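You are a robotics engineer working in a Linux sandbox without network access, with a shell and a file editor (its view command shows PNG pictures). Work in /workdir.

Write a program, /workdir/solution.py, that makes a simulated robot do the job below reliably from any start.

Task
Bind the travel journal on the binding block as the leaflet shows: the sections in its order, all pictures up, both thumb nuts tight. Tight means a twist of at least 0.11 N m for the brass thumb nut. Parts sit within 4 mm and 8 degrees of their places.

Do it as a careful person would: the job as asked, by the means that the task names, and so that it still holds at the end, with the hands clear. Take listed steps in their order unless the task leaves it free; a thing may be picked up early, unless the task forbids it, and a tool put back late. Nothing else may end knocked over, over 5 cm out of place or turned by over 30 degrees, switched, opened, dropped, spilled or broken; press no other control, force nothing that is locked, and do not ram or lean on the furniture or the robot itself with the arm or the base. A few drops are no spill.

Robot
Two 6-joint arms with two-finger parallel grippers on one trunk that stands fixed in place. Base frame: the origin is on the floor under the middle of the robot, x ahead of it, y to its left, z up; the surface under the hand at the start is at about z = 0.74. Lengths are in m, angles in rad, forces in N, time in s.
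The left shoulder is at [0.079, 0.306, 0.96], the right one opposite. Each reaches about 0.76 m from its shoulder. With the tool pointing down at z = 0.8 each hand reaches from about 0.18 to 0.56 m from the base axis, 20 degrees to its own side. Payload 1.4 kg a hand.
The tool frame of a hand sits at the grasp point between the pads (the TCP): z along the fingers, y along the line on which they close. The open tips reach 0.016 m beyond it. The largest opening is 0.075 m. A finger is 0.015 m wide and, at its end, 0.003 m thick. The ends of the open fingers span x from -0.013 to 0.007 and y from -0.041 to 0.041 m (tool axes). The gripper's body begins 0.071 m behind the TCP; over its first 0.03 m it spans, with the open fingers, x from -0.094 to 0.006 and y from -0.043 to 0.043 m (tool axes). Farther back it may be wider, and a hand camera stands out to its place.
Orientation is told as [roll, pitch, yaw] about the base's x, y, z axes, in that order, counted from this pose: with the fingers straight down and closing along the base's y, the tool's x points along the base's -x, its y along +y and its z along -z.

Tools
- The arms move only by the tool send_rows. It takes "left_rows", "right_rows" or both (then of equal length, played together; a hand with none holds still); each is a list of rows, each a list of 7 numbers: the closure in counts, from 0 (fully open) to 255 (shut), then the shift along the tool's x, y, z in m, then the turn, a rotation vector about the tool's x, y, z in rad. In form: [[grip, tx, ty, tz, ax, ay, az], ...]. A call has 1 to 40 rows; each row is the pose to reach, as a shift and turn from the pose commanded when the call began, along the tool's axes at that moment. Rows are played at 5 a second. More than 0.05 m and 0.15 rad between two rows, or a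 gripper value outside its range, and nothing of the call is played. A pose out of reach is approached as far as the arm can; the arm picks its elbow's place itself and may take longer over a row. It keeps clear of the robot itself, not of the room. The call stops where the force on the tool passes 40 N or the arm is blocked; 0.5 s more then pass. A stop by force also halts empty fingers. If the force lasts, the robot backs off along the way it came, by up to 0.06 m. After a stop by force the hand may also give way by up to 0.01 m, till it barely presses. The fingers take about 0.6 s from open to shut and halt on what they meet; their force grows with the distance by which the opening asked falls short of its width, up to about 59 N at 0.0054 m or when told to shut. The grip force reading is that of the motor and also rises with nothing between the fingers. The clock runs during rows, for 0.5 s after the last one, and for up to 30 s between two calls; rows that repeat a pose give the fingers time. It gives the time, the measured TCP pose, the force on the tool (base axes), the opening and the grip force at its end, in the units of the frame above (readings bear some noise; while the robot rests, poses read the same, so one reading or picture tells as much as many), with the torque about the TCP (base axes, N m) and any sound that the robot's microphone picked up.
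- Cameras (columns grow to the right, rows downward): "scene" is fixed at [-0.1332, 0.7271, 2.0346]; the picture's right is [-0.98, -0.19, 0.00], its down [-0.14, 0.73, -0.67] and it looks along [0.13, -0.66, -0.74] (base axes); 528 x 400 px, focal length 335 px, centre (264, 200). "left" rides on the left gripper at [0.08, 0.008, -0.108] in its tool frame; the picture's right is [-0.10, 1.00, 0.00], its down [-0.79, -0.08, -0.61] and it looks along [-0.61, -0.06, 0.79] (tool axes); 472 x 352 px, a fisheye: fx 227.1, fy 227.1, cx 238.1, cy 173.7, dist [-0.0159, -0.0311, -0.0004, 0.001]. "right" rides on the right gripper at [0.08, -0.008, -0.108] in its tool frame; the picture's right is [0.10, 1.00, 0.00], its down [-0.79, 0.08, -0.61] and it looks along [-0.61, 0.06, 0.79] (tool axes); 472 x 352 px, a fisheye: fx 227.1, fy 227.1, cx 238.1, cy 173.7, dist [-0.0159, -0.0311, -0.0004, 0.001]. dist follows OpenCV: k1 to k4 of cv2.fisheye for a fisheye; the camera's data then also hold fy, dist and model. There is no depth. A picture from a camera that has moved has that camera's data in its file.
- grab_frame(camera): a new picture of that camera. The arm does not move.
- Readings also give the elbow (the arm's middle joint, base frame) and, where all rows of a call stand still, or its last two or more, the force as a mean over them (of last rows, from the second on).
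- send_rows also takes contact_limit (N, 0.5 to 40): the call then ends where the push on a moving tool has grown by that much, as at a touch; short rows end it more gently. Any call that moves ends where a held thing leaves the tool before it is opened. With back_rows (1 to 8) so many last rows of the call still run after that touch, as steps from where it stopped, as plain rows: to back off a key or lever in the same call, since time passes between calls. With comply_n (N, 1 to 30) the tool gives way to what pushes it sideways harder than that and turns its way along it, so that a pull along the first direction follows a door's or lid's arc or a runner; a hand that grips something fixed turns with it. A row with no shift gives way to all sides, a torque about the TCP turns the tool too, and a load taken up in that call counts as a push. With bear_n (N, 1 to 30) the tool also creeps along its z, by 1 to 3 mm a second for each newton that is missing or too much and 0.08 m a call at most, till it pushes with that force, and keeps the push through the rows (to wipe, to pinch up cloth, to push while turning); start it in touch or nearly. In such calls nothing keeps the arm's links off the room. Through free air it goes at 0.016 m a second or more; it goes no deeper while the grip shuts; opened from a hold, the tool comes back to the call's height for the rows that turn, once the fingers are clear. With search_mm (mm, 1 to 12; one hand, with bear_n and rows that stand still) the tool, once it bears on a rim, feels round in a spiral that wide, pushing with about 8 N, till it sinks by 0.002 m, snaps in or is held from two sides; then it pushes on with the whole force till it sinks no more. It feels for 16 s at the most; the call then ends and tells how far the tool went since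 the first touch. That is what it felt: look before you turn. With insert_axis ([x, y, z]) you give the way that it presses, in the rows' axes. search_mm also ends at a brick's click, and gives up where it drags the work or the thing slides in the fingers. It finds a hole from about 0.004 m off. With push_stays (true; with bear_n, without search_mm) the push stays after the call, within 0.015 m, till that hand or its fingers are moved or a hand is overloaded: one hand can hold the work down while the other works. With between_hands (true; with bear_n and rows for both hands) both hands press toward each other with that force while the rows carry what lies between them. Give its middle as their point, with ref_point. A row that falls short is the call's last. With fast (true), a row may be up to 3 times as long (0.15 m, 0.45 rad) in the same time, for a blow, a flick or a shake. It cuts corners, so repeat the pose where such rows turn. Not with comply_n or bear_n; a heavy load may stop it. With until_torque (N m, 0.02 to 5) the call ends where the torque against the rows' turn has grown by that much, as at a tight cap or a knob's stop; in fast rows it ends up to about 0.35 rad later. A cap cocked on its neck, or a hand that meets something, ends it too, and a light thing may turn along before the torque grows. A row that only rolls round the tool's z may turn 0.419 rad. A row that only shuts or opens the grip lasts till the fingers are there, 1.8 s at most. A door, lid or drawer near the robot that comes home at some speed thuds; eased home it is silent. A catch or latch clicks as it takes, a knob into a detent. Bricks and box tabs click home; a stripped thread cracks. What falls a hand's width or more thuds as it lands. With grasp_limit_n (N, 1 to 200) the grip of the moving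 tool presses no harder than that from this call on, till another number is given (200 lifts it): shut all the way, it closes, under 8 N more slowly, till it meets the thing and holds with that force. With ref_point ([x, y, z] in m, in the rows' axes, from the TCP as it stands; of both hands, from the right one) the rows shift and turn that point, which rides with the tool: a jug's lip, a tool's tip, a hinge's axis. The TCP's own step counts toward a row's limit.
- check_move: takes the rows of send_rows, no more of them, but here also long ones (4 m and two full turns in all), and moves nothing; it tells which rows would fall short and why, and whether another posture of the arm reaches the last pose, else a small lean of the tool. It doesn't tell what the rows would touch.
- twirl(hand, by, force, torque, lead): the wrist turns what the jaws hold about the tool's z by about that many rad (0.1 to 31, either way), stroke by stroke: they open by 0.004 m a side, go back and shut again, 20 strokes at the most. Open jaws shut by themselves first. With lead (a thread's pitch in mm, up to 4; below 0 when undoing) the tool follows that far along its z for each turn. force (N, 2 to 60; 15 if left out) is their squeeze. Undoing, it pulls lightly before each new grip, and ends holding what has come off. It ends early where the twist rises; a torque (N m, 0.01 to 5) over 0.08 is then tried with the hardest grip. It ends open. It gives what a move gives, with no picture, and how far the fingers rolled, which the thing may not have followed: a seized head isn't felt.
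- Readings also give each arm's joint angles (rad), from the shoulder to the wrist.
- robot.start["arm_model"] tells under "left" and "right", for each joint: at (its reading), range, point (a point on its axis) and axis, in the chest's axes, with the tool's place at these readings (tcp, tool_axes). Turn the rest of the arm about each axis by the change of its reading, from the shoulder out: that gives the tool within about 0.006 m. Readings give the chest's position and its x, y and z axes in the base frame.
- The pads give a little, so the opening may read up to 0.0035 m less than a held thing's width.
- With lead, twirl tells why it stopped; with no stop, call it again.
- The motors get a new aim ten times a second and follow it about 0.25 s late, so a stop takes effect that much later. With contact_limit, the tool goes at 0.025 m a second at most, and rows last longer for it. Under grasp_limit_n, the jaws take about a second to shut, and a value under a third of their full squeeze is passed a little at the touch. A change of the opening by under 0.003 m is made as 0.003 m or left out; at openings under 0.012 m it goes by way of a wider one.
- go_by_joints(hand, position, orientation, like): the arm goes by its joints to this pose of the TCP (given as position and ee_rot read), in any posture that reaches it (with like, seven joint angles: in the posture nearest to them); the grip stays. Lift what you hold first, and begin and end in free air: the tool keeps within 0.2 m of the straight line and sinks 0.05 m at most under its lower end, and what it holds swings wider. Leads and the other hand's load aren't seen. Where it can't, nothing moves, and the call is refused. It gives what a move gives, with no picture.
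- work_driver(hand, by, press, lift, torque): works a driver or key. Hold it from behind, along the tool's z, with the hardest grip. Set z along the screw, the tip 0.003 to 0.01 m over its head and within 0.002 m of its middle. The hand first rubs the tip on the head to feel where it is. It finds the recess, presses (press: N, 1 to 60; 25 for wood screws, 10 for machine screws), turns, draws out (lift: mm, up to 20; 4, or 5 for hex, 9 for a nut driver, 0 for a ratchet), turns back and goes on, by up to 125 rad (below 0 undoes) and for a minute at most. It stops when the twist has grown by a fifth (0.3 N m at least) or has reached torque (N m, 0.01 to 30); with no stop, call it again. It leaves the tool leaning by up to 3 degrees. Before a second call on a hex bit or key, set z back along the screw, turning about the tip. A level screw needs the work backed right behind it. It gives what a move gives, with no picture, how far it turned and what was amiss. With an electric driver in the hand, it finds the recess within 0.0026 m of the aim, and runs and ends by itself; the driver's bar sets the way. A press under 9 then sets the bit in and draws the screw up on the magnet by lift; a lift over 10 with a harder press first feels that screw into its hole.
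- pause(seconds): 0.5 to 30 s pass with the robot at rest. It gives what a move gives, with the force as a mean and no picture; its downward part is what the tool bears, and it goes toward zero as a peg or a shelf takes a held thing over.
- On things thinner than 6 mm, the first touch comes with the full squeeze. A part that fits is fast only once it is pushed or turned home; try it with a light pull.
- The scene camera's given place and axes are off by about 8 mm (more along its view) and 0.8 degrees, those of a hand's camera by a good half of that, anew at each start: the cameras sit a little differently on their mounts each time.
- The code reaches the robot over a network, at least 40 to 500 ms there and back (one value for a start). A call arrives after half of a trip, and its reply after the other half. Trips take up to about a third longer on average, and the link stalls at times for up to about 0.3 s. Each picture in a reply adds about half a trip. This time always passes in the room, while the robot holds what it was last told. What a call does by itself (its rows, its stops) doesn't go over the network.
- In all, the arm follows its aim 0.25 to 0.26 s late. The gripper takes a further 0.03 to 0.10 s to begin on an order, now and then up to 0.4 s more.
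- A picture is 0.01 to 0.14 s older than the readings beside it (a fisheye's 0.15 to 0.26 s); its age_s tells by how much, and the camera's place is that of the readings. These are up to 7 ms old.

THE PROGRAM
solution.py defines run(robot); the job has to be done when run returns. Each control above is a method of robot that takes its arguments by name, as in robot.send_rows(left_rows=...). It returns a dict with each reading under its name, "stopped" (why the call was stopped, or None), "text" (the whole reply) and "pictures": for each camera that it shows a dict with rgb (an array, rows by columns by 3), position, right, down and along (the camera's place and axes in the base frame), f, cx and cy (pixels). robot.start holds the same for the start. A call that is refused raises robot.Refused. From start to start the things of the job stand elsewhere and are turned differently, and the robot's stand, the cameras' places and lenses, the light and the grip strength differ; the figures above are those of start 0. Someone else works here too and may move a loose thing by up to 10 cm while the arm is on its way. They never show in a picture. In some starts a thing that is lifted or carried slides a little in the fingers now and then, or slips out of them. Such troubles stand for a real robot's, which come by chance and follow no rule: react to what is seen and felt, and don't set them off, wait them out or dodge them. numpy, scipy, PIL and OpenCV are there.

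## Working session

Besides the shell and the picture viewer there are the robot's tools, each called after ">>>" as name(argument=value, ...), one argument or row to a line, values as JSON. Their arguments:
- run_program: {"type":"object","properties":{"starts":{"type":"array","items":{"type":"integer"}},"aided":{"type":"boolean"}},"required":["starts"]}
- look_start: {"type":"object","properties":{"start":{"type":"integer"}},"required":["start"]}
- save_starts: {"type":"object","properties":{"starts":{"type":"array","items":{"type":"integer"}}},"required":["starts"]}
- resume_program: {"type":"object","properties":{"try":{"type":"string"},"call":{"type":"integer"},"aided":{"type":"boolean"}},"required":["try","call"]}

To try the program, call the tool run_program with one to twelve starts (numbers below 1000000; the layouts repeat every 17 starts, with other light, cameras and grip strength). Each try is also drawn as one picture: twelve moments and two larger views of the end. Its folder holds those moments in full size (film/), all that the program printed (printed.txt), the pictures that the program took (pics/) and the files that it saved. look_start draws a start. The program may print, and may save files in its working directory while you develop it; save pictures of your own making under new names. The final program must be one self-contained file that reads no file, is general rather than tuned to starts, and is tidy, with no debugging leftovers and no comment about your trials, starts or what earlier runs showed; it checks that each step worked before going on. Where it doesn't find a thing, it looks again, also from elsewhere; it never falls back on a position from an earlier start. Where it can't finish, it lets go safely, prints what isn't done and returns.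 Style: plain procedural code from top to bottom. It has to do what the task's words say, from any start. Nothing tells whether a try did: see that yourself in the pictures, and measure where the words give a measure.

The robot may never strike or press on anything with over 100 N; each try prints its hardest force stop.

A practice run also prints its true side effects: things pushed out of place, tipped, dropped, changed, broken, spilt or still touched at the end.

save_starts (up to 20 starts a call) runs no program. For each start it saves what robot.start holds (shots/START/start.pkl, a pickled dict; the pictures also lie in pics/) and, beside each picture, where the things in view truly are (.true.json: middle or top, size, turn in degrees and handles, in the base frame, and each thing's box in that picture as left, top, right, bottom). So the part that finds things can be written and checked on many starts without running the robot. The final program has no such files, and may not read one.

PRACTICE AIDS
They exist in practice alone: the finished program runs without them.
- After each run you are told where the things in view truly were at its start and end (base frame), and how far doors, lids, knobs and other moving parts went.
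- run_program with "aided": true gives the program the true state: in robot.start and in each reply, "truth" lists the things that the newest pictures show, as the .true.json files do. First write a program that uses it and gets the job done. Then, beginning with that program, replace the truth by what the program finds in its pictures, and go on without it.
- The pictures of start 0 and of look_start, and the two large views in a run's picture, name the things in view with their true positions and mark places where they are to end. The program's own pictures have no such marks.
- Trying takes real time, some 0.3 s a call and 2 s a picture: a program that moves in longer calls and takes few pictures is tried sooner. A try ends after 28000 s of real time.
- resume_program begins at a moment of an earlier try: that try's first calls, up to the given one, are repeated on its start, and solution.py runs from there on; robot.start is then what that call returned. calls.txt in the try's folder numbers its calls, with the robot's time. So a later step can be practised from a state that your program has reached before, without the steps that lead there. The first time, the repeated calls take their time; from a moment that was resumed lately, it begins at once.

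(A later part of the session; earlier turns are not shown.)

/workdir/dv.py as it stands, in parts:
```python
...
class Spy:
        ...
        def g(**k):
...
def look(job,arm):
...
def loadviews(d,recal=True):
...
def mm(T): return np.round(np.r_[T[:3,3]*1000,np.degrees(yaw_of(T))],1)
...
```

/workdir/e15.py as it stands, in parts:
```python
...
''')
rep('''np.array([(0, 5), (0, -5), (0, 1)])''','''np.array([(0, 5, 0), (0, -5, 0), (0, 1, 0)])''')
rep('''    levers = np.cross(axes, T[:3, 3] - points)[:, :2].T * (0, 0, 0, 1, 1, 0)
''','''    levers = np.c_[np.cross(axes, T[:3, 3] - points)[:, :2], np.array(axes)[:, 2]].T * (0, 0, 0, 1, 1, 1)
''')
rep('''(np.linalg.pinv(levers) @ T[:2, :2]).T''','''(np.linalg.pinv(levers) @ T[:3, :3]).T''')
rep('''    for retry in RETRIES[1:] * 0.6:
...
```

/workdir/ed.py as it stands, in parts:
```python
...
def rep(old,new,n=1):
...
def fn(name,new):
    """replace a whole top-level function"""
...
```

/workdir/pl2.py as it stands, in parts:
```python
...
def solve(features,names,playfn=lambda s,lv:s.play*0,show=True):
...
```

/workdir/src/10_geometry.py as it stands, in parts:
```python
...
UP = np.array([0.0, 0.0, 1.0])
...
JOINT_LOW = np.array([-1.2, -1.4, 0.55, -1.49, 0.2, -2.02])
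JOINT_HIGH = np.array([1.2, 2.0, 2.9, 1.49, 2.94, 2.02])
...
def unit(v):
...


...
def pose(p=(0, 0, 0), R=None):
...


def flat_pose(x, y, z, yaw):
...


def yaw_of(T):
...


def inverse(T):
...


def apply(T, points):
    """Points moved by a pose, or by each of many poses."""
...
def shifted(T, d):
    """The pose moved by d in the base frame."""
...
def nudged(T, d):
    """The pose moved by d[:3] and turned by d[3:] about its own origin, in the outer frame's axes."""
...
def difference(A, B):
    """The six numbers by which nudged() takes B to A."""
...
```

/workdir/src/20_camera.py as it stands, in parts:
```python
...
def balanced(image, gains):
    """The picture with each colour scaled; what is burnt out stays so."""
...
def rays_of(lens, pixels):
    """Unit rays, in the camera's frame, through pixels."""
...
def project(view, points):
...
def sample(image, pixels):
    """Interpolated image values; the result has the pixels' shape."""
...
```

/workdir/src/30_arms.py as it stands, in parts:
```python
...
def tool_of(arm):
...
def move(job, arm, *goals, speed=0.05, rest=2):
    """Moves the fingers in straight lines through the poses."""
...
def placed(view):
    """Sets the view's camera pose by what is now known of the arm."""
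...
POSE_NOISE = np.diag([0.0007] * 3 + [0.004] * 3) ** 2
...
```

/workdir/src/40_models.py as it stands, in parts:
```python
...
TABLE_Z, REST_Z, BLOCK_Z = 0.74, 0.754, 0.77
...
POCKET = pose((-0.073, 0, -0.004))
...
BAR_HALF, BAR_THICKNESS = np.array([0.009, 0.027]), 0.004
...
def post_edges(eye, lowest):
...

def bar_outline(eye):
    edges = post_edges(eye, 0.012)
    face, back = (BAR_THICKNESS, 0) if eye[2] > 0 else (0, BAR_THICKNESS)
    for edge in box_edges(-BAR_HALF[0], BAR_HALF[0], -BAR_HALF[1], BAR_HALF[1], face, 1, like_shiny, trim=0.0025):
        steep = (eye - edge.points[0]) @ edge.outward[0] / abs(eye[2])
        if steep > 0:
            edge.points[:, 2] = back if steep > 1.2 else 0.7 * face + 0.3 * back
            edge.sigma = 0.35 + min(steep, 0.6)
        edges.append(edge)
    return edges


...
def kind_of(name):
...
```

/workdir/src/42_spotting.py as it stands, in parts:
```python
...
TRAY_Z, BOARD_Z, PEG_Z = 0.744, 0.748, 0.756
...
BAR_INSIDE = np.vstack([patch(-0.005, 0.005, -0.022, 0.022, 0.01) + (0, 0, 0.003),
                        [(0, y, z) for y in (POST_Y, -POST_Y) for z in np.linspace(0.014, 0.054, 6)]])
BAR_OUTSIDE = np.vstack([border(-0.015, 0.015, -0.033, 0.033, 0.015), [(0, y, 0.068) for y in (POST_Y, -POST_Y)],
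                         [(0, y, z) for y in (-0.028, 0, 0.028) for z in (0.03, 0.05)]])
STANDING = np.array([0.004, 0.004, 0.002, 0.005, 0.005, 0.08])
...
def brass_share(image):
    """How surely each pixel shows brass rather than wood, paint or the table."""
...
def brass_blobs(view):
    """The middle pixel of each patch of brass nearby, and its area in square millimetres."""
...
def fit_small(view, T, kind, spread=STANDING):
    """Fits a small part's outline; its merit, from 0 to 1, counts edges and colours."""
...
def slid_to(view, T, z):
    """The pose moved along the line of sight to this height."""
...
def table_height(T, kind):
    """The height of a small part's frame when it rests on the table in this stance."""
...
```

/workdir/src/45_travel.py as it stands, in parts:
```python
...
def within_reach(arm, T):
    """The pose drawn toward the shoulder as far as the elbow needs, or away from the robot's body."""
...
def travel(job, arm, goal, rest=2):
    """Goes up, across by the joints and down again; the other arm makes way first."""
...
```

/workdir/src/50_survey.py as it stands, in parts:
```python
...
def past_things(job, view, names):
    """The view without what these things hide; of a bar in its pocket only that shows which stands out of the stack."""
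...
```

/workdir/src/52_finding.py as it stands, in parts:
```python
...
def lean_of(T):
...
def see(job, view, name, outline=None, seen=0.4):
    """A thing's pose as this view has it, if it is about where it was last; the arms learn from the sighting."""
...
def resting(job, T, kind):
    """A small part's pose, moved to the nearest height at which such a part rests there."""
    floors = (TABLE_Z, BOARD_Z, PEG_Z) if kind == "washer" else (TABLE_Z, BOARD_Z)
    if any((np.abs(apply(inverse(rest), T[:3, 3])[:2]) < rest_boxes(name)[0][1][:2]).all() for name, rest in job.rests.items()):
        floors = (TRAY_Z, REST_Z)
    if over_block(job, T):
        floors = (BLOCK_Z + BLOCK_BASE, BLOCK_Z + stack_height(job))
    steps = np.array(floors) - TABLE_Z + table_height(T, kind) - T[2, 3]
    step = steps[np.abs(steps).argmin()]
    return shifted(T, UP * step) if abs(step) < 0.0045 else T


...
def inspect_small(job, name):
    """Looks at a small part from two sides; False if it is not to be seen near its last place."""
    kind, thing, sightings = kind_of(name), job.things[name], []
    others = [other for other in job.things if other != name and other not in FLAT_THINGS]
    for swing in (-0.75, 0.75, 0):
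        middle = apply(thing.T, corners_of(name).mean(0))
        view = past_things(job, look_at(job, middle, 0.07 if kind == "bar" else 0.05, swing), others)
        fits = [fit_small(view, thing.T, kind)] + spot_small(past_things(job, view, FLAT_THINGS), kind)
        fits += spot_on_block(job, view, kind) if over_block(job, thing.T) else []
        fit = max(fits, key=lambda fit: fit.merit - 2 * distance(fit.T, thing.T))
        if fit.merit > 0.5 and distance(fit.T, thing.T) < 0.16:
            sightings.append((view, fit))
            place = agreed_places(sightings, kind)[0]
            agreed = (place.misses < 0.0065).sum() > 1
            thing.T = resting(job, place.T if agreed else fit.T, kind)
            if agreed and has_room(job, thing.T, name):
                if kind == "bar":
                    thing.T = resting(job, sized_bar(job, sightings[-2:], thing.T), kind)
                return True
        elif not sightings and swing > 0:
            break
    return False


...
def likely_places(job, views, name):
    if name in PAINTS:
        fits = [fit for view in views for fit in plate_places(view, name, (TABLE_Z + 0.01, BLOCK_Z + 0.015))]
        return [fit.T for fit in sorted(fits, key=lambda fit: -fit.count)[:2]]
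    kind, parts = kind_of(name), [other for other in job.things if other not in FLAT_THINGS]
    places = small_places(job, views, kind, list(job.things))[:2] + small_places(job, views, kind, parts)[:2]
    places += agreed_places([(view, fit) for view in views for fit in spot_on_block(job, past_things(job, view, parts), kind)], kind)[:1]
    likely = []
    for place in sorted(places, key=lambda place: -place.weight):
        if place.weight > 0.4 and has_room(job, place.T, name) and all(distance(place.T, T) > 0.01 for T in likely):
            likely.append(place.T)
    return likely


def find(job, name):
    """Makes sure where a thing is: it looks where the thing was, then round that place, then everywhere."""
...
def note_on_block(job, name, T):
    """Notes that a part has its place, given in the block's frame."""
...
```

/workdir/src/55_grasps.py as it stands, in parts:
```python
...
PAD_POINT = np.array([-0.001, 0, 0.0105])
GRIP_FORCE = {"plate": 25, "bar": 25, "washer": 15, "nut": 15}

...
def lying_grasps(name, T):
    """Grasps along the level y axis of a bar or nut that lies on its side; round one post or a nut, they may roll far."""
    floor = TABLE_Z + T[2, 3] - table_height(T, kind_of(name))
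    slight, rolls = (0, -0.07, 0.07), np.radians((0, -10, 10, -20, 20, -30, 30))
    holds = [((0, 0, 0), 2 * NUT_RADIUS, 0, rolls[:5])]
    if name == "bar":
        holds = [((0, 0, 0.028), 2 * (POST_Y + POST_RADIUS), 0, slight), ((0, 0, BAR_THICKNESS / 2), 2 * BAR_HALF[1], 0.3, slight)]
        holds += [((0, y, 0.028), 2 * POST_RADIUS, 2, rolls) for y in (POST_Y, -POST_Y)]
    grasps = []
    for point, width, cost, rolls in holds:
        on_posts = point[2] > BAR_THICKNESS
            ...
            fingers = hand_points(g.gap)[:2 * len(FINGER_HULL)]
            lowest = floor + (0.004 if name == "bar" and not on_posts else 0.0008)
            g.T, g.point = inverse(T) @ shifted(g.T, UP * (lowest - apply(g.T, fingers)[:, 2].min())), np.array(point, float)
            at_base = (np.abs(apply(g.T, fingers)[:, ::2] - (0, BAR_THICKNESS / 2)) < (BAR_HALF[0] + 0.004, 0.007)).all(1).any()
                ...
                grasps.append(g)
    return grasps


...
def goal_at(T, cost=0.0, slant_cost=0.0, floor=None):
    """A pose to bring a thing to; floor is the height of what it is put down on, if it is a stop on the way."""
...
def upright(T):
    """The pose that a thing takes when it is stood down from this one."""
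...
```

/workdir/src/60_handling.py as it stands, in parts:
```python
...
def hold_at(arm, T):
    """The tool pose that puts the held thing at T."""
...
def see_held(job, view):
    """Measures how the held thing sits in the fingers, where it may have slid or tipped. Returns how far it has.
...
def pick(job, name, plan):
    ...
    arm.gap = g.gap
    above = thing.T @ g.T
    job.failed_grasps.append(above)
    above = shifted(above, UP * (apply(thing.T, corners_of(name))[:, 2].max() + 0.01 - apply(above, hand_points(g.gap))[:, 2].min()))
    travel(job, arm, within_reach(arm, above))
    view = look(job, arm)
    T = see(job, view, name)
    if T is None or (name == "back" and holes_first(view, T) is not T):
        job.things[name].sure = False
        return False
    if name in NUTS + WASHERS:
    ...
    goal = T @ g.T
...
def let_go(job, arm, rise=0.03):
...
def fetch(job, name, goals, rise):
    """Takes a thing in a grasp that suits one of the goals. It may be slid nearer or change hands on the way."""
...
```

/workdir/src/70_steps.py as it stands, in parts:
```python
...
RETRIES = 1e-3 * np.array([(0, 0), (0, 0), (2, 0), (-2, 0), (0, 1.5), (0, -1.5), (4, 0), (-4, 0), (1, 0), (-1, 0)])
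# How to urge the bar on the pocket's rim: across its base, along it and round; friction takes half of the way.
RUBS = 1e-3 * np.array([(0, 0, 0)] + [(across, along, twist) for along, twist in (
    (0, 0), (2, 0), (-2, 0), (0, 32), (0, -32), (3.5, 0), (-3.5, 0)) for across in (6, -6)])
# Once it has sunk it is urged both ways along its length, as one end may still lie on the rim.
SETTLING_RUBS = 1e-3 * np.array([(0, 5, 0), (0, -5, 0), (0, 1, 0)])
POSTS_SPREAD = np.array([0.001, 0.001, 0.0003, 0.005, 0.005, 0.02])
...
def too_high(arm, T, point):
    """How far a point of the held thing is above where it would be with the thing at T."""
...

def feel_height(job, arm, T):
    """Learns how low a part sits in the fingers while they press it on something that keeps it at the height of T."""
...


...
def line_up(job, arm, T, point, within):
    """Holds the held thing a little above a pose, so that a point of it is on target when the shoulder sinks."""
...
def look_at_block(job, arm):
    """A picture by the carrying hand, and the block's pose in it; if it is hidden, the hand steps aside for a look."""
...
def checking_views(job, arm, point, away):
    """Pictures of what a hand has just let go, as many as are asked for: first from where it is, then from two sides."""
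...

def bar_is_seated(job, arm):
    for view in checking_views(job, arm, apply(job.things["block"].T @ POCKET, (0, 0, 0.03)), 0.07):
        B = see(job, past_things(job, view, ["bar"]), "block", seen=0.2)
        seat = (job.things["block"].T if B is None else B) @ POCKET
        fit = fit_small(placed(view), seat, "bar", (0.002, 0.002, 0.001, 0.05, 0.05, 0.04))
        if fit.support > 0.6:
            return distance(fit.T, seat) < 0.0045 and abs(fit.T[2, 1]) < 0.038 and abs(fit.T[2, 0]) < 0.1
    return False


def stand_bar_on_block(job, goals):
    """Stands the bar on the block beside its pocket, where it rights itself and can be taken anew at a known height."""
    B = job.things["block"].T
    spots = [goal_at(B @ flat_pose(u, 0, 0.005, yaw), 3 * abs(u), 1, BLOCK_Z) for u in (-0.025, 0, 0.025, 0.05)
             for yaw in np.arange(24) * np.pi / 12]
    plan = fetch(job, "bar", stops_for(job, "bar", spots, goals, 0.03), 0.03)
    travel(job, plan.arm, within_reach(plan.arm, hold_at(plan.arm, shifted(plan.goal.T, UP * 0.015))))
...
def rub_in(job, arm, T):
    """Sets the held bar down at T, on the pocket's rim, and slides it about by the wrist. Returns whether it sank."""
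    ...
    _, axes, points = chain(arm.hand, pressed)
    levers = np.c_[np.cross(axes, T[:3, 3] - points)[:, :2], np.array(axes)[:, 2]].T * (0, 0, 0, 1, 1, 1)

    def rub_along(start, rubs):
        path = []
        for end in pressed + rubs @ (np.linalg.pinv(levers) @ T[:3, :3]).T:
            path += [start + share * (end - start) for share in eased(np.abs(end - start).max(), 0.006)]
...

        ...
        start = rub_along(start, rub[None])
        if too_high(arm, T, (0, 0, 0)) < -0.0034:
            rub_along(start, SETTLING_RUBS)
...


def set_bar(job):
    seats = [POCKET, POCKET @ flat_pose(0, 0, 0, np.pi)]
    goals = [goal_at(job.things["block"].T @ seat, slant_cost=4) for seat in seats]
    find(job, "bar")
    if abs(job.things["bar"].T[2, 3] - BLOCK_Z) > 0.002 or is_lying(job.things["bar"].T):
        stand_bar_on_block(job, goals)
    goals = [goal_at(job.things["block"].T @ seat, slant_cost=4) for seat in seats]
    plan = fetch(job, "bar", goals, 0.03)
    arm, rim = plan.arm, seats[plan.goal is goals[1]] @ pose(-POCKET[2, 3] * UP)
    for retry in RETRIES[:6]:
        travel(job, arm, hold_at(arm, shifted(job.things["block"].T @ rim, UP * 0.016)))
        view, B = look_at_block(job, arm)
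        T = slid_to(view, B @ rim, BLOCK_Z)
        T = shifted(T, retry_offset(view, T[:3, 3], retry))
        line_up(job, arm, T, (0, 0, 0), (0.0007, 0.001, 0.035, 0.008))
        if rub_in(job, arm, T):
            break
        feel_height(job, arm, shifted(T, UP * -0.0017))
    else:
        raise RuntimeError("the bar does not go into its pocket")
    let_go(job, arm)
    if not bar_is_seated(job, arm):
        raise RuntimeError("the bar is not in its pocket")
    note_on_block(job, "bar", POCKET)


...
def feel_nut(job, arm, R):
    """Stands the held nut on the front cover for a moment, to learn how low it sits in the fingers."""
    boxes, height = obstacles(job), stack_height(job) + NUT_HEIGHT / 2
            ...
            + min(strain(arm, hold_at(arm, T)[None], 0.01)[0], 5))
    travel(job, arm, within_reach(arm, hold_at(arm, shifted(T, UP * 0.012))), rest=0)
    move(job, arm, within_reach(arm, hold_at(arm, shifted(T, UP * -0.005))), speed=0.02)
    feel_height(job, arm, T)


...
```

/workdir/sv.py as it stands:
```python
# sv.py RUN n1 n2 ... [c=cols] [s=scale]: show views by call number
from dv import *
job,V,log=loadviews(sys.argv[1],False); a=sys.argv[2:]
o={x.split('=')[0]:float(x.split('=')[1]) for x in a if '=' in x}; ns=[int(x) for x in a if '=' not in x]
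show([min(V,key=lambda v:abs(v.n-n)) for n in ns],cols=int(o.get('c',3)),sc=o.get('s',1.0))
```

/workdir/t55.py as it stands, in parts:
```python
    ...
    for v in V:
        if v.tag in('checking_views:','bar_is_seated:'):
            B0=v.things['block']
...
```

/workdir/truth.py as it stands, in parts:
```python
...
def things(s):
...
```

```bash
cd /workdir && sed -n 24,96p src/10_geometry.py && cat > e16.py <<'E'
from ed import *
# ---- self-occlusion of the posts
rep('''    edges = post_edges(eye, 0.012)
    face, back =''','''    edges = [edge for edge in post_edges(eye, 0.012) if eye[2] > 0 or not behind_base(eye, edge.points.mean(0))]
    face, back =''')
rep('''def bar_outline(eye):''','''def behind_base(eye, point):
    crossing = point + (eye - point) * (point[2] - BAR_THICKNESS / 2) / (point[2] - eye[2])
    return (np.abs(crossing[:2]) < BAR_HALF).all()


def bar_outline(eye):''')
# ---- a bar at any slant
open('/workdir/src/42_spotting.py','a').write('''

def brass_crossings(views):
    """Points at which the lines of sight to large patches of brass meet; those seen most often come first."""
    lines = [(view.T[:3, 3], view.T[:3, :3] @ rays_of(view.lens, pixel))
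             for view in views for pixel, area in brass_blobs(view)[1] if area > 200]
    points = [eye + ray * (z - eye[2]) / ray[2] for eye, ray in lines if ray[2] < -0.3 for z in TABLE_Z + np.arange(0, 0.1, 0.003)]
    weights = [sum(np.exp(-0.5 * (np.linalg.norm(np.cross(point - eye, ray)) / 0.006) ** 2) for eye, ray in lines) for point in points]
    crossings = []
    for k in np.argsort(weights)[::-1]:
        if weights[k] > 1.5 and all(np.linalg.norm(points[k] - other) > 0.05 for other in crossings):
            crossings.append(points[k])
    return crossings


def tumbled_bar(views, middle):
    """The pose, at whatever slant, at which a bar round this point suits the views best, with its merit."""
    views = sorted(views, key=lambda view: np.linalg.norm(view.T[:3, 3] - middle) - sample(view.clear, project(view, middle)))[:4]
    shares = [np.where(view.clear > 0, brass_share(view.image), np.float32(0.3)) for view in views]
    centre, chance = pose(0.018 * UP), np.random.default_rng(0)
    poses = np.array([pose(middle, R) for R in Rotation.random(40, random_state=0).as_matrix()])[:, None]
    for step in (3, 1, 1, 1, 0.7, 0.7, 0.5, 0.5, 0.3, 0.3, 0.2, 0.2):
        steps = chance.normal(size=(80, 6)) * np.repeat((0.003 * min(step, 1), 0.2 * step), 3) * (np.arange(80) > 0)[:, None]
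        poses, cover = poses @ np.array([nudged(np.eye(4), each) for each in steps]), 0
        for view, share in zip(views, shares):
            soft = cv2.GaussianBlur(share, (0, 0), 1 + 2.5 * min(step, 1))
            inside, outside = (sample(soft, project(view, apply(poses @ inverse(centre), points))).mean(-1)
                               for points in (BAR_INSIDE, BAR_OUTSIDE))
            cover = cover + inside - 0.6 * outside
        poses = np.take_along_axis(poses, cover.argmax(1)[:, None, None, None], 1)
    options = [fit_in_views(views, T @ inverse(centre), "bar") for T in poses[np.argsort(-cover.max(1))[:6], 0]]
    return max(options, key=lambda option: option.merit)


def fit_in_views(views, T, kind):
    """Fits a small part's pose to several views at once; its merit is the mean of the better views."""
    spread = np.repeat((0.002, 0.06), 3)
    for _ in range(3):
        fits = [fit_small(view, T, kind, spread) for view in views]
        weights = [fit.merit ** 2 * fit.info @ np.linalg.inv(np.eye(6) + 2 * POSE_NOISE @ fit.info) for fit in fits]
        pull = sum(weight @ difference(fit.T, T) for weight, fit in zip(weights, fits))
        T = nudged(T, np.linalg.solve(sum(weights) + np.diag(spread ** -2.0), pull))
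    merits = sorted(fit_small(view, T, kind).merit for view in views)
    return Record(T=T, merit=np.mean(merits[-3:]))
''')
E
python e16.py && cat > t56.py <<'E'
from dv import *
def test(d,ns):
    job,V,log=loadviews(d,False)
    views=[v for v in V if v.n in ns]
    for v in views: v.image=balanced(v.image,v.arm.gains)
    tr=[(t['centre'],t['yaw'],t['tilt']) for v in views for t in v.truth or [] if 'bar' in t['name'] and 'centre' in t][:1]
    t0=time.time(); C=brass_crossings(views); print(d,'truth',tr,len(C),'%.1fs'%(time.time()-t0))
    for c in C[:3]:
        t0=time.time(); f=tumbled_bar(views,c)
        print('  ',np.round(c*1e3),'->',np.round(apply(f.T,(0,0,0.0295))*1e3,1),'yaw %.0f lean %.0f m %.2f'%(np.degrees(yaw_of(f.T)),np.degrees(lean_of(f.T)),f.merit),'%.1fs'%(time.time()-t0),[round(fit_small(v,f.T,'bar').merit,2) for v in views])
test('033_start9',(81,83,85,87))
test('033_start9',range(89,118))
test('033_start9',(77,79))
test('033_start4',(41,43))
test('033_start12',(41,43))
test('033_start4',range(0,39))
test('033_start7',range(0,39))
job,V,log=loadviews('033_start4',False)
for v in V:
    if v.tag[:4]=='pick':
        v.image=balanced(v.image,v.arm.gains); f=fit_small(v,v.things['bar'],'bar',STANDING*(0.5,0.5,0.5,1,1,1)); print(v.n,f.support,f.merit,f.seen,mm(f.T),mm(v.things['bar']))
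E
python t56.py
```

```text
def unit(v):
    v = np.asarray(v, float)
    return v / (np.linalg.norm(v, axis=-1, keepdims=True) + 1e-12)


def wrap(angle):
    return (angle + np.pi) % (2 * np.pi) - np.pi


def turn(w):
    """Rotation matrix of a rotation vector."""
    return cv2.Rodrigues(np.array(w, float))[0]


def turn_of(R):
    """Rotation vector of a rotation matrix."""
    return Rotation.from_matrix(R).as_rotvec()


def pose(p=(0, 0, 0), R=None):
    T = np.eye(4)
    T[:3, 3] = p
    if R is not None:
        T[:3, :3] = R
    return T


def flat_pose(x, y, z, yaw):
    return pose((x, y, z), turn((0, 0, yaw)))


def yaw_of(T):
    return np.arctan2(T[1, 0], T[0, 0])


def inverse(T):
    return pose(-T[:3, :3].T @ T[:3, 3], T[:3, :3].T)


def apply(T, points):
    """Points moved by a pose, or by each of many poses."""
    points = np.asarray(points, float)
    shift = T[..., :3, 3] if points.ndim == 1 or T.ndim == 2 else T[..., None, :3, 3]
    return points @ np.swapaxes(T[..., :3, :3], -1, -2) + shift


def shifted(T, d):
    """The pose moved by d in the base frame."""
    T = T.copy()
    T[..., :3, 3] += d
    return T


def nudged(T, d):
    """The pose moved by d[:3] and turned by d[3:] about its own origin, in the outer frame's axes."""
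    return pose(T[:3, 3] + d[:3], turn(d[3:]) @ T[:3, :3])


def difference(A, B):
    """The six numbers by which nudged() takes B to A."""
    return np.r_[A[:3, 3] - B[:3, 3], turn_of(A[:3, :3] @ B[:3, :3].T)]


def between(A, B, share):
    return nudged(A, share * difference(B, A))


def distance(A, B):
    """Level distance between two poses."""
    return np.linalg.norm(A[:2, 3] - B[:2, 3])

033_start9 truth [([0.537, 0.143, 0.79], -93.0, 23)] 5 0.2s
   [528. 144. 785.] -> [534.9 143.9 789.6] yaw -92 lean 24 m 0.69 1.2s [np.float64(0.69), np.float64(0.61), np.float64(0.77), np.float64(0.32)]
   [442. 222. 761.] -> [467.2 222.4 767.5] yaw -85 lean 69 m 0.29 1.1s [np.float64(0.3), np.float64(0.28), 0.0, np.float64(0.29)]
   [333.  11. 752.] -> [337.5  13.9 753.7] yaw 122 lean 120 m 0.21 1.1s [np.float64(0.34), 0.0, np.float64(0.06), np.float64(0.22)]
033_start9 truth [([0.537, 0.143, 0.79], -93.0, 23)] 11 1.2s
   [406. -69. 758.] -> [417.9 -69.1 734.4] yaw -9 lean 138 m 0.51 1.2s [0.0, 0.0, np.float64(0.27), np.float64(0.21), np.float64(0.6), 0.0, np.float64(0.29), 0.0, np.float64(0.16), np.float64(0.15), np.float64(0.35), np.float64(0.57), 0.0, np.float64(0.14)]
   [417. 364. 749.] -> [420.7 365.8 743. ] yaw -6 lean 146 m 0.47 1.2s [0.0, np.float64(0.47), np.float64(0.06), np.float64(0.35), np.float64(0.61), 0.0, 0.0, 0.0, 0.0, np.float64(0.01), 0.0, np.float64(0.08), 0.0, 0.0]
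   [605. 193. 755.] -> [607.3 176.3 754.4] yaw 2 lean 137 m 0.34 1.2s [np.float64(0.06), np.float64(0.14), 0.0, 0.0, np.float64(0.48), np.float64(0.15), np.float64(0.4), np.float64(0.0), np.float64(0.0), np.float64(0.0), 0.0, np.float64(0.01), np.float64(0.03), 0.0]
033_start9 truth [([0.537, 0.143, 0.79], -93.0, 23)] 3 0.1s
   [444. 221. 761.] -> [446.5 236.5 761.4] yaw 162 lean 7 m 0.23 0.6s [np.float64(0.21), np.float64(0.25)]
   [607. 193. 752.] -> [617.9 173.3 745.3] yaw -178 lean 142 m 0.27 0.6s [np.float64(0.32), np.float64(0.23)]
   [527. 146. 782.] -> [537.5 142.7 788.3] yaw -93 lean 23 m 0.72 0.6s [np.float64(0.84), np.float64(0.6)]
033_start4 truth [([0.719, -0.143, 0.746], 43.0, 97)] 4 0.0s
   [577. -36. 740.] -> [581.8 -50.9 737.7] yaw 10 lean 54 m 0.43 0.6s [np.float64(0.41), np.float64(0.45)]
   [ 695. -155.  752.] -> [ 718.2 -142.4  743.4] yaw -143 lean 99 m 0.86 0.6s [np.float64(0.81), np.float64(0.9)]
   [571. -79. 770.] -> [579.6 -59.5 740.4] yaw -178 lean 134 m 0.29 0.6s [np.float64(0.22), np.float64(0.37)]
033_start12 truth [([0.275, -0.22, 0.77], -153.0, 0)] 2 0.0s
   [ 274. -219.  749.] -> [ 274.4 -220.   767.7] yaw 27 lean 1 m 0.84 0.6s [np.float64(0.83), np.float64(0.86)]
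   [ 389. -124.  767.] -> [ 402.7 -131.3  752.2] yaw 14 lean 109 m 0.35 0.6s [np.float64(0.38), np.float64(0.32)]
033_start4 truth [([0.719, -0.143, 0.746], 43.0, 97)] 8 0.7s
   [419. -69. 758.] -> [405.7 -75.2 741.9] yaw 3 lean 161 m 0.42 1.2s [0.0, 0.0, 0.0, 0.0, np.float64(0.0), np.float64(0.09), np.float64(0.0), 0.0, np.float64(0.12), 0.0, np.float64(0.0), np.float64(0.1), np.float64(0.25), np.float64(0.44), 0.0, np.float64(0.16), np.float64(0.58)]
   [405. 225. 767.] -> [406.6 237.4 773.3] yaw -14 lean 15 m 0.24 1.2s [0.0, 0.0, 0.0, np.float64(0.26), 0.0, np.float64(0.12), np.float64(0.23), 0.0, np.float64(0.07), 0.0, 0.0, np.float64(0.0), 0.0, np.float64(0.01), 0.0, 0.0, np.float64(0.22)]
   [ 443. -347.  752.] -> [ 437.9 -345.1  761.2] yaw 168 lean 41 m 0.26 1.2s [0.0, 0.0, 0.0, 0.0, np.float64(0.1), 0.0, np.float64(0.06), 0.0, 0.0, 0.0, np.float64(0.13), np.float64(0.41), np.float64(0.24), np.float64(0.08), 0.0, 0.0, np.float64(0.3)]
033_start7 truth [([0.618, -0.409, 0.77], 21.0, 0)] 2 0.4s
   [ 428. -217.  752.] -> [ 430.1 -226.9  786.7] yaw -5 lean 5 m 0.50 1.2s [0.0, 0.0, 0.0, 0.0, np.float64(0.17), 0.0, np.float64(0.29), 0.0, 0.0, 0.0, np.float64(0.05), 0.0, np.float64(0.11), np.float64(0.36), 0.0, np.float64(0.7), np.float64(0.44)]
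   [ 341. -313.  752.] -> [ 329.3 -298.8  753.8] yaw 36 lean 23 m 0.13 1.2s [0.0, 0.0, 0.0, 0.0, np.float64(0.0), 0.0, np.float64(0.18), 0.0, 0.0, 0.0, np.float64(0.13), np.float64(0.23), np.float64(0.02), np.float64(0.04), 0.0, np.float64(0.02), np.float64(0.19)]
45 0.8333333333333334 0.814041905105114 1.0 [ 698.2 -160.9  744.5 -139.8] [ 695.5 -161.9  749.  -143. ]
51 0.8666666666666667 0.8556838989257812 1.0 [ 698.8 -161.8  744.5 -138.2] [ 696.9 -162.1  749.  -138. ]
58 0.7666666666666667 0.7613849624991418 1.0 [ 698.4 -161.7  744.4 -139.3] [ 697.4 -160.7  749.  -138.1]
64 0.7666666666666667 0.7666666552424432 1.0 [ 698.5 -161.2  745.  -139.9] [ 695.7 -160.7  749.  -138.8]
70 0.8333333333333334 0.8266491070389748 1.0 [ 698.8 -162.1  744.4 -135.6] [ 697.5 -161.3  749.  -135.4]
76 0.8 0.7622104070403359 1.0 [ 697.6 -161.2  743.8 -141.8] [ 696.  -161.2  749.  -140.8]
```

```bash
cd /workdir && cat > e17.py <<'E'
from ed import *
rep('''    likely = []
    for place in sorted(places, key=lambda place: -place.weight):''','''    if kind == "bar":
        tumbled = [tumbled_bar(views, middle) for middle in brass_crossings(views)[:8]]
        places += [Record(T=bar.T, weight=3 * bar.merit ** 3) for bar in tumbled]
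    likely = []
    for place in sorted(places, key=lambda place: -place.weight):''')
rep('''    floors = (TABLE_Z, BOARD_Z, PEG_Z) if kind == "washer" else (TABLE_Z, BOARD_Z)
''','''    if 0.25 < abs(T[2, 2]) < 0.99:
        return T
    floors = (TABLE_Z, BOARD_Z, PEG_Z) if kind == "washer" else (TABLE_Z, BOARD_Z)
''')
rep('''nearest height at which such a part rests there."""''','''nearest height at which such a part rests there, unless it leans on something."""''')
rep('''    floor = TABLE_Z + T[2, 3] - table_height(T, kind_of(name))
    slight, rolls''','''    slight, rolls''')
rep('''            lowest = floor + (0.004 if name == "bar" and not on_posts else 0.0008)
''','''            lowest = apply(T, point)[2] - (0.0048 if name == "bar" else 0.0065)
''')
rep('''    above = thing.T @ g.T
    job.failed_grasps.append(above)
''','''    above = thing.T @ g.T
    misses = sum(np.linalg.norm(failed[:3, 3] - above[:3, 3]) < 0.012 for failed in job.failed_grasps)
    job.failed_grasps.append(above)
''')
rep('''    T = see(job, view, name)
    if T is None or (name''','''    T = see(job, view, name)
    if T is None and misses > 1:  # it has just been seen there from elsewhere, once more
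        T = thing.T
    if T is None or (name''')
rep('"bar": 25,','"bar": 45,')
# ---- the bar's way into its pocket
rep('''# How to urge the bar on the pocket's rim: across its base, along it and round; friction takes half of the way.
RUBS = 1e-3 * np.array([(0, 0, 0)] + [(across, along, twist) for along, twist in (
    (0, 0), (2, 0), (-2, 0), (0, 32), (0, -32), (3.5, 0), (-3.5, 0)) for across in (6, -6)])
''','''# The same for the bar: along its length, and turned.
BAR_RETRIES = 1e-3 * np.array([(0, 0), (1.4, 0), (-1.4, 0), (0, 25), (0, -25), (2.7, 0), (-2.7, 0), (0, 0)])
# Where to urge the bar on the pocket's rim, across its base and along it; friction takes most of the way.
RUBS = 1e-3 * np.array([(0, 0), (7, 0), (-7, 0), (7, 4), (-7, 4), (7, -4), (-7, -4)])
''')
rep('''np.array([(0, 5, 0), (0, -5, 0), (0, 1, 0)])''','''np.array([(0, 5), (0, -5), (0, 1)])''')
rep('''    levers = np.c_[np.cross(axes, T[:3, 3] - points)[:, :2], np.array(axes)[:, 2]].T * (0, 0, 0, 1, 1, 1)
''','''    levers = np.cross(axes, T[:3, 3] - points)[:, :2].T * (0, 0, 0, 1, 1, 0)
''')
rep('''(np.linalg.pinv(levers) @ T[:3, :3]).T''','''(np.linalg.pinv(levers) @ T[:2, :2]).T''')
rep("too_high(arm, T, (0, 0, 0)) < -0.0034","too_high(arm, T, (0, 0, 0)) < -0.0025")
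fn('feel_height','''
def feel_height(job, arm, T, doubt):
    """Stands the held part at T for a moment, to learn how low it sits in the fingers; by up to doubt the touch may be off."""
    travel(job, arm, within_reach(arm, hold_at(arm, shifted(T, UP * 0.012))), rest=0)
    move(job, arm, within_reach(arm, hold_at(arm, shifted(T, UP * -0.0055))), speed=0.02)
    view, lower = look(job, arm), too_high(arm, T, (0, 0, 0))
    part = tool_of(arm) @ arm.held.T
    arm.held.T = inverse(tool_of(arm)) @ slid_to(view, part, part[2, 3] - lower + np.clip(lower / 2, -doubt, doubt))
    see_held(job, view)
''')
rep('''    travel(job, arm, within_reach(arm, hold_at(arm, shifted(T, UP * 0.012))), rest=0)
    move(job, arm, within_reach(arm, hold_at(arm, shifted(T, UP * -0.005))), speed=0.02)
    feel_height(job, arm, T)
''','''    feel_height(job, arm, T, 0.001)
''')
rep('''    """Stands the held nut on the front cover for a moment, to learn how low it sits in the fingers."""''','''    """Feels how low the held nut sits in the fingers, on a free spot of the front cover."""''')
fn('set_bar','''
def set_bar(job):
    seats = [POCKET, POCKET @ flat_pose(0, 0, 0, np.pi)]
    goals = [goal_at(job.things["block"].T @ seat, slant_cost=4) for seat in seats]
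    find(job, "bar")
    if abs(job.things["bar"].T[2, 3] - BLOCK_Z) > 0.002 or lean_of(job.things["bar"].T) > 0.1:
        stand_bar_on_block(job, goals)
    goals = [goal_at(job.things["block"].T @ seat, slant_cost=4) for seat in seats]
    plan = fetch(job, "bar", goals, 0.03)
    arm, rim = plan.arm, seats[plan.goal is goals[1]] @ pose(-POCKET[2, 3] * UP)
    feel_height(job, arm, job.things["block"].T @ pose((0.022, 0, 0)) @ rim, 0)
    for along, twist in BAR_RETRIES:
        travel(job, arm, hold_at(arm, shifted(job.things["block"].T @ rim, UP * 0.014)))
        view, B = look_at_block(job, arm)
        T = slid_to(view, B @ rim, BLOCK_Z) @ flat_pose(0, along, 0, twist)
        line_up(job, arm, T, (0, 0, 0), (0.0007, 0.001, 0.035, 0.008))
        if rub_in(job, arm, T):
            break
    else:
        raise RuntimeError("the bar does not go into its pocket")
    let_go(job, arm)
    if not bar_is_seated(job, arm):
        raise RuntimeError("the bar is not in its pocket")
    note_on_block(job, "bar", POCKET)
''')
fn('bar_is_seated','''
def bar_is_seated(job, arm):
    """Whether two views show the bar's base in the pocket and its posts upright."""
    verdicts = []
    for view in checking_views(job, arm, apply(job.things["block"].T @ POCKET, (0, 0, 0.03)), 0.07):
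        B = see(job, past_things(job, view, ["bar"]), "block", seen=0.2)
        seat = (job.things["block"].T if B is None else B) @ POCKET
        fit = fit_small(placed(view), seat, "bar", (0.002, 0.002, 0.001, 0.05, 0.05, 0.04))
        if B is not None and fit.support > 0.6:
            foot, top = apply(fit.T, np.outer((0.004, 0.05), UP)) - apply(seat, np.outer((0.004, 0.05), UP))
            ray = unit(seat[:3, 3] - view.T[:3, 3])
            verdicts.append(np.linalg.norm(np.cross(foot, ray)) < 0.0018 and abs(top @ unit(np.cross(ray, UP))) < 0.0025)
        if len(verdicts) == 2:
            break
    return bool(verdicts) and all(verdicts)
''')
E
python e17.py; awk '$1>=420 && $1<=445' runs/033_start5/trace.txt | cut -c1-150; python t45.py 033_start5 right 424 437; python - <<'E'
from dv import *
job,V,log=loadviews('033_start5',False)
for n,name,k,r in log:
    if n in (429,436): print(r['text'][:700])
E
```

```text
 421    986   fit_small  -> fit s0.89 v1.00 m0.89 <231.3 -68.7 748.6 y-0.4 l0.0>
 423    992   fit_small  -> fit s0.95 v1.00 m0.95 <233.3 -69.0 747.8 y-0.4 l0.0>
 423    992   inspect_small -> True
 423    992  plan_move  -> R c0.4 p[0. 0. 0.] t0 r0 y-45
 423    992  pick first nut R c0.4 p[0. 0. 0.] t0 r0 y-45
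 426   1002   fit_small  -> fit s0.89 v1.00 m0.89 <232.3 -67.7 747.1 y-0.3 l0.0>
 426   1002   see first nut -> <232.3 -67.7 747.1 y-0.3 l0.0>
 429   1007   !! feel_floor: the right arm was stopped: a pose was out of reach
 429   1007 free_hands 
 431   1010 put_nut first nut [-73.  18.   0.]
 431   1010  plan_move  -> R c0.5 p[0. 0. 0.] t0 r0 y30
 431   1010  pick first nut R c0.5 p[0. 0. 0.] t0 r0 y30
 433   1017   fit_small  -> fit s0.89 v1.00 m0.89 <231.9 -68.3 747.1 y-1.0 l0.0>
 433   1017   see first nut -> <231.9 -68.3 747.1 y-1.0 l0.0>
 436   1022   !! feel_floor: the right arm was stopped: a pose was out of reach
 436   1022 free_hands 
 438   1025 put_nut first nut [-73.  18.   0.]
 438   1025  plan_move  -> R c1.1 p[0. 0. 0.] t-20 r0 y-45
 438   1025  pick first nut R c1.1 p[0. 0. 0.] t-20 r0 y-45
 440   1032   fit_small  -> fit s0.79 v1.00 m0.79 <232.6 -68.6 747.2 y-0.7 l0.0>
 440   1032   see first nut -> <232.6 -68.6 747.2 y-0.7 l0.0>
 441   1035   feel_floor  -> <232.5 -68.6 747.9 y-0.7 l0.0>
 443   1039   settle  -> 0.269
 444   1041   shut -> 14.8
425 38 pad [233.7 -69.3 768.7] q [ 744  398 2244  545 1548 1546] cmd-q [ -5  14   8 -10   7   8] [0 1 1] 26.9 
427 13 pad [229.2 -67.2 746. ] q [ 757  468 2267  452 1543 1546] cmd-q [  1  33  11 -34 -11   0] [ 1 -1  8] 26.9 right hand out of reach, approached as far as the arm can: row 11 (row 11: the a
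432 30 pad [232.5 -66.4 768.7] q [ 852  529 2030  632 1545  335] cmd-q [  5  10  17 -14   0  -9] [0 0 1] 26.9 
434 13 pad [230.3 -68.3 746.4] q [ 852  583 2059  550 1545  344] cmd-q [  0  30  16 -37   0  12] [0 0 7] 26.8 right hand out of reach, approached as far as the arm can: row 11 (row 11: the a
time: 1006.9
left_position: [0.2404, 0.4433, 0.9315]
left_ee_rot: [-0.007, 0.075, 0.653]
left_contact_force: [-1.0, -0.6, 0.9]
left_ft_torque: [-0.03, 0.03, -0.02]
left_opening: 0.0692
left_gripper_force: 0.1
left_joint angles: [-0.672, 0.099, 0.0, 1.932, 1.187, 1.566, -0.019]
left_elbow: [0.0959, 0.329, 1.223]
right_position: [0.2295, -0.073, 0.7557]
right_ee_rot: [-0.044, 0.028, -0.789]
right_contact_force: [0.3, -0.8, 0.6]
right_ft_torque: [-0.02, 0.01, 0.02]
right_opening: 0.0269
right_gripper_force: 0.0
right_joint angles: [0.757, 0.466, 0.0, 2.267, 0.452, 1.545, 1.546]
right_elbow: [0.1609, -0.205, 1.196]
chest position: [0.0, -0.0002, 0.96]
chest axes: [[1.0, 0.0, 0.0], [0.0, 1.0, 0.0
time: 1021.6
left_position: [0.2407, 0.4435, 0.9317]
left_ee_rot: [-0.007, 0.073, 0.653]
left_contact_force: [-0.8, -1.0, -0.6]
left_ft_torque: [0.0, 0.0, -0.02]
left_opening: 0.0692
left_gripper_force: 0.1
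left_joint angles: [-0.672, 0.099, 0.0, 1.93, 1.187, 1.566, -0.019]
left_elbow: [0.0959, 0.329, 1.223]
right_position: [0.2313, -0.0754, 0.7572]
right_ee_rot: [0.007, 0.058, 0.508]
right_contact_force: [-0.1, -0.9, 2.2]
right_ft_torque: [0.01, -0.03, 0.0]
right_opening: 0.0269
right_gripper_force: 0.1
right_joint angles: [0.852, 0.581, 0.0, 2.058, 0.553, 1.545, 0.344]
right_elbow: [0.1689, -0.176, 1.1811]
chest position: [0.0, -0.0002, 0.96]
chest axes: [[1.0, 0.0, 0.0], [0.0, 1.0, 0.0], 
```

```bash
cd /workdir && python - <<'E'
from dv import *
job,V,log=loadviews('033_start5',False)
for n,name,k,r in log:
    if n in (427,434): print([l for l in r['text'].splitlines() if 'reach' in l])
print(JOINT_LOW,JOINT_HIGH)
E
grep -c "out of reach" runs/03[23]*/trace.txt; awk '$1>=370 && $1<=400' runs/033_start7/trace.txt | grep -v fit_outline| cut -c1-130 | head -30
```

```text
["right hand out of reach, approached as far as the arm can: row 11 (row 11: the arm would meet the robot's body; short by 0.003 m and 0.0 rad)"]
["right hand out of reach, approached as far as the arm can: row 11 (row 11: the arm would meet the robot's body; short by 0.003 m and 0.0 rad)"]
[-1.2  -1.4   0.55 -1.49  0.2  -2.02] [1.2  2.   2.9  1.49 2.94 2.02]
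runs/032_start1/trace.txt:0
runs/032_start10/trace.txt:0
runs/032_start11/trace.txt:1
runs/032_start15/trace.txt:0
runs/032_start3/trace.txt:0
runs/032_start4/trace.txt:0
runs/032_start7/trace.txt:0
runs/032_start8/trace.txt:0
runs/033_start12/trace.txt:0
runs/033_start13/trace.txt:0
runs/033_start15/trace.txt:0
runs/033_start4/trace.txt:0
runs/033_start5/trace.txt:2
runs/033_start7/trace.txt:0
runs/033_start8/trace.txt:0
runs/033_start9/trace.txt:0
 372    884   fit_small  -> fit s0.97 v1.00 m0.97 <319.9 -51.6 743.5 y-119.9 l0.1>
 372    884   see first washer -> <319.9 -51.6 743.5 y-119.9 l0.1>
 373    887   feel_floor  -> <320.2 -47.1 747.4 y-119.9 l0.1>
 374    890   settle  -> 0.9833
 375    892   shut -> 16.0
 376    894   [STOPPED send_rows: stopped in row 5 (left hand): the held thing left the tool; the commanded pose is now the measur
 378    896   !! pick: the left arm was stopped: stopped in row 5 (left hand): the held thing left the tool; the commanded pose is
 378    896 free_hands 
 380    899 put_washer first washer [-73.  18.   0.]
 380    899  inspect_small first washer
 383    911   fit_small  -> fit s1.00 v1.00 m0.96 <319.7 -50.9 747.4 y-114.4 l0.1>
 385    918   fit_small  -> fit s0.15 v1.00 m0.00 <315.0 -51.8 758.2 y-12.0 l0.0>
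 385    918   inspect_small -> True
 385    918  plan_move  -> L c1.6 p[0. 0. 0.] t20 r0 y-90
 385    918  pick first washer L c1.6 p[0. 0. 0.] t20 r0 y-90
 388    931   fit_small  -> fit s1.00 v1.00 m1.00 <320.1 -53.4 743.7 y-12.0 l0.1>
 388    931   see first washer -> <320.1 -53.4 743.7 y-12.0 l0.1>
 389    934   feel_floor  -> <321.4 -49.0 747.8 y-12.0 l0.1>
 390    937   settle  -> 0.8173
 391    939   shut -> 0.0
 393    943   pick -> False
 393    943  inspect_small first washer
 396    955   fit_small  -> fit s0.27 v1.00 m0.27 <322.1 -50.2 742.1 y-12.1 l0.0>
 398    962   fit_small  -> fit s0.18 v1.00 m0.00 <315.3 -56.0 758.6 y9.1 l0.0>
 398    962   inspect_small -> True
 398    962  plan_move  -> L c2.0 p[0. 0. 0.] t20 r0 y-75
 398    962  plan_move  -> R c2.1 p[0. 0. 0.] t10 r0 y-30 via<324.0 -48.0 747.5 y0.0 l0.0>
 398    962  pick first washer L c2.0 p[0. 0. 0.] t20 r0 y-75
```

```bash
cd /workdir && awk '$1>=352 && $1<=372 || $1>=398 && $1<=425' runs/033_start7/trace.txt | grep -v fit_outline| cut -c1-130 | head -50; python - <<'E'
from dv import *
job,V,log=loadviews('033_start7',False)
for v in V:
    if 360<v.n<410: print(v.n,v.tag,[(t['centre'],t['tilt']) for t in v.truth or [] if 'washer' in t['name'] and 'centre' in t and t['centre'][0]<0.4])
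print({k:mm(r) for k,r in job.rests.items()})
E
python t45.py 033_start7 left 373 376; python sv.py 033_start7 372 383 388 396 c=2 s=1.4
```

```text
 352    815   see_held  -> 0.002588
 352    815   pick -> True
 352    815  put_down 
 355    828   see_held  -> 0.0001842
 358    835  plan_move  -> L c1.4 p[0. 0. 0.] t20 r0 y-15
 358    835  pick first washer L c1.4 p[0. 0. 0.] t20 r0 y-15
 363    849   fit_small  -> fit s0.33 v1.00 m0.27 <324.8 -50.3 743.0 y-119.9 l0.0>
 363    849   see first washer -> None
 363    849   pick -> False
 363    849  inspect_small first washer
 367    864   fit_small  -> fit s1.00 v1.00 m0.75 <322.6 -48.3 742.2 y-119.9 l0.0>
 369    870   fit_small  -> fit s1.00 v1.00 m1.00 <320.2 -48.8 743.2 y-119.9 l0.0>
 369    870   inspect_small -> True
 369    870  plan_move  -> L c1.7 p[0. 0. 0.] t20 r0 y30
 369    870  pick first washer L c1.7 p[0. 0. 0.] t20 r0 y30
 372    884   fit_small  -> fit s0.97 v1.00 m0.97 <319.9 -51.6 743.5 y-119.9 l0.1>
 372    884   see first washer -> <319.9 -51.6 743.5 y-119.9 l0.1>
 398    962   fit_small  -> fit s0.18 v1.00 m0.00 <315.3 -56.0 758.6 y9.1 l0.0>
 398    962   inspect_small -> True
 398    962  plan_move  -> L c2.0 p[0. 0. 0.] t20 r0 y-75
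 398    962  plan_move  -> R c2.1 p[0. 0. 0.] t10 r0 y-30 via<324.0 -48.0 747.5 y0.0 l0.0>
 398    962  pick first washer L c2.0 p[0. 0. 0.] t20 r0 y-75
 401    975   fit_small  -> fit s1.00 v1.00 m1.00 <323.2 -57.4 742.8 y9.7 l0.1>
 401    975   see first washer -> <323.2 -57.4 742.8 y9.7 l0.1>
 402    978   feel_floor  -> <321.4 -52.7 747.4 y9.7 l0.1>
 406    985   settle  -> 0.8853
 407    987   shut -> 16.0
 409    989   see_held  -> 0.005806
 409    989   pick -> True
 411    995  see_held  -> 0.0002408
 411    995  see block 0.12 -> <511.1 16.6 768.7 y-96.1 l0.0>
 411    995  look_at_block  -> (,<511.1 17.3 769.2 y-96.1 l0.0>)
 415   1002  settle  -> 0.9116
 416   1005  too_high  -> -0.00589
 417   1007  too_high  -> -0.01106
 420   1010  fit_small  -> fit s0.76 v1.00 m0.68 <536.5 87.9 811.9 y-96.1 l0.0>
 420   1010 ## checkpoint 12
 420   1010 put_washer second washer [-73. -18.   0.]
 420   1010  inspect_small second washer
 424   1021   fit_small  -> fit s1.00 v1.00 m1.00 <486.6 -339.9 758.3 y-0.0 l0.0>
363 pick:first washer [([0.321, -0.049, 0.742], 0)]
367 look_at:first washer [([0.321, -0.049, 0.742], 0)]
369 look_at:first washer [([0.321, -0.049, 0.742], 0)]
372 pick:first washer [([0.321, -0.049, 0.742], 0)]
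383 look_at:first washer [([0.321, -0.052, 0.742], 0)]
385 look_at:first washer [([0.321, -0.052, 0.742], 0)]
388 pick:first washer [([0.321, -0.052, 0.742], 0)]
396 look_at:first washer [([0.322, -0.056, 0.742], 0)]
398 look_at:first washer [([0.322, -0.056, 0.742], 0)]
401 pick:first washer [([0.322, -0.056, 0.742], 0)]
409 pick:first washer [([0.327, -0.058, 0.762], 2)]
{'purple': array([ 440.2, -192.6,  754. ,  -94.1]), 'yellow': array([367.7, 237. , 754. , -82.8]), 'teal': array([628.7, 270.1, 754. , -82.6]), 'red': array([ 528. , -199. ,  754. ,  -94.2]), 'green': array([455. , 248. , 754. , -82.9]), 'pink': array([ 616. , -205.5,  754. ,  -94.1]), 'blue': array([542.1, 258.9, 754. , -82.7]), 'orange': array([ 352.5, -186.2,  754. ,  -94.1]), 'back': array([385.8,  39.6, 754. , -90.8]), 'front': array([663.5,  -7.8, 754. , -99.8])}
373 12 pad [320.2 -50.7 751. ] q [-899  740 1723  380 1814  614] cmd-q [  4  43  13 -35   7   2] [-1  2  8] 31.2 
374 11 pad [320.3 -46.9 753.4] q [-894  728 1733  387 1814  623] cmd-q [  7  21  15 -18   0   9] [0 0 1] 31.2 
375 7 pad [320.9 -48.4 754.9] q [-895  726 1730  387 1814  621] cmd-q [ 1 -1  0  0  0  2] [-1  0  0] 16.0 
376 7 pad [322.  -48.9 773. ] q [-894  686 1717  435 1814  623] cmd-q [ -1 -30 -20  24   0  -2] [ 0  0 -1] 0.0 stopped in row 5 (left hand): the held thing left the tool; the commanded pose i
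```

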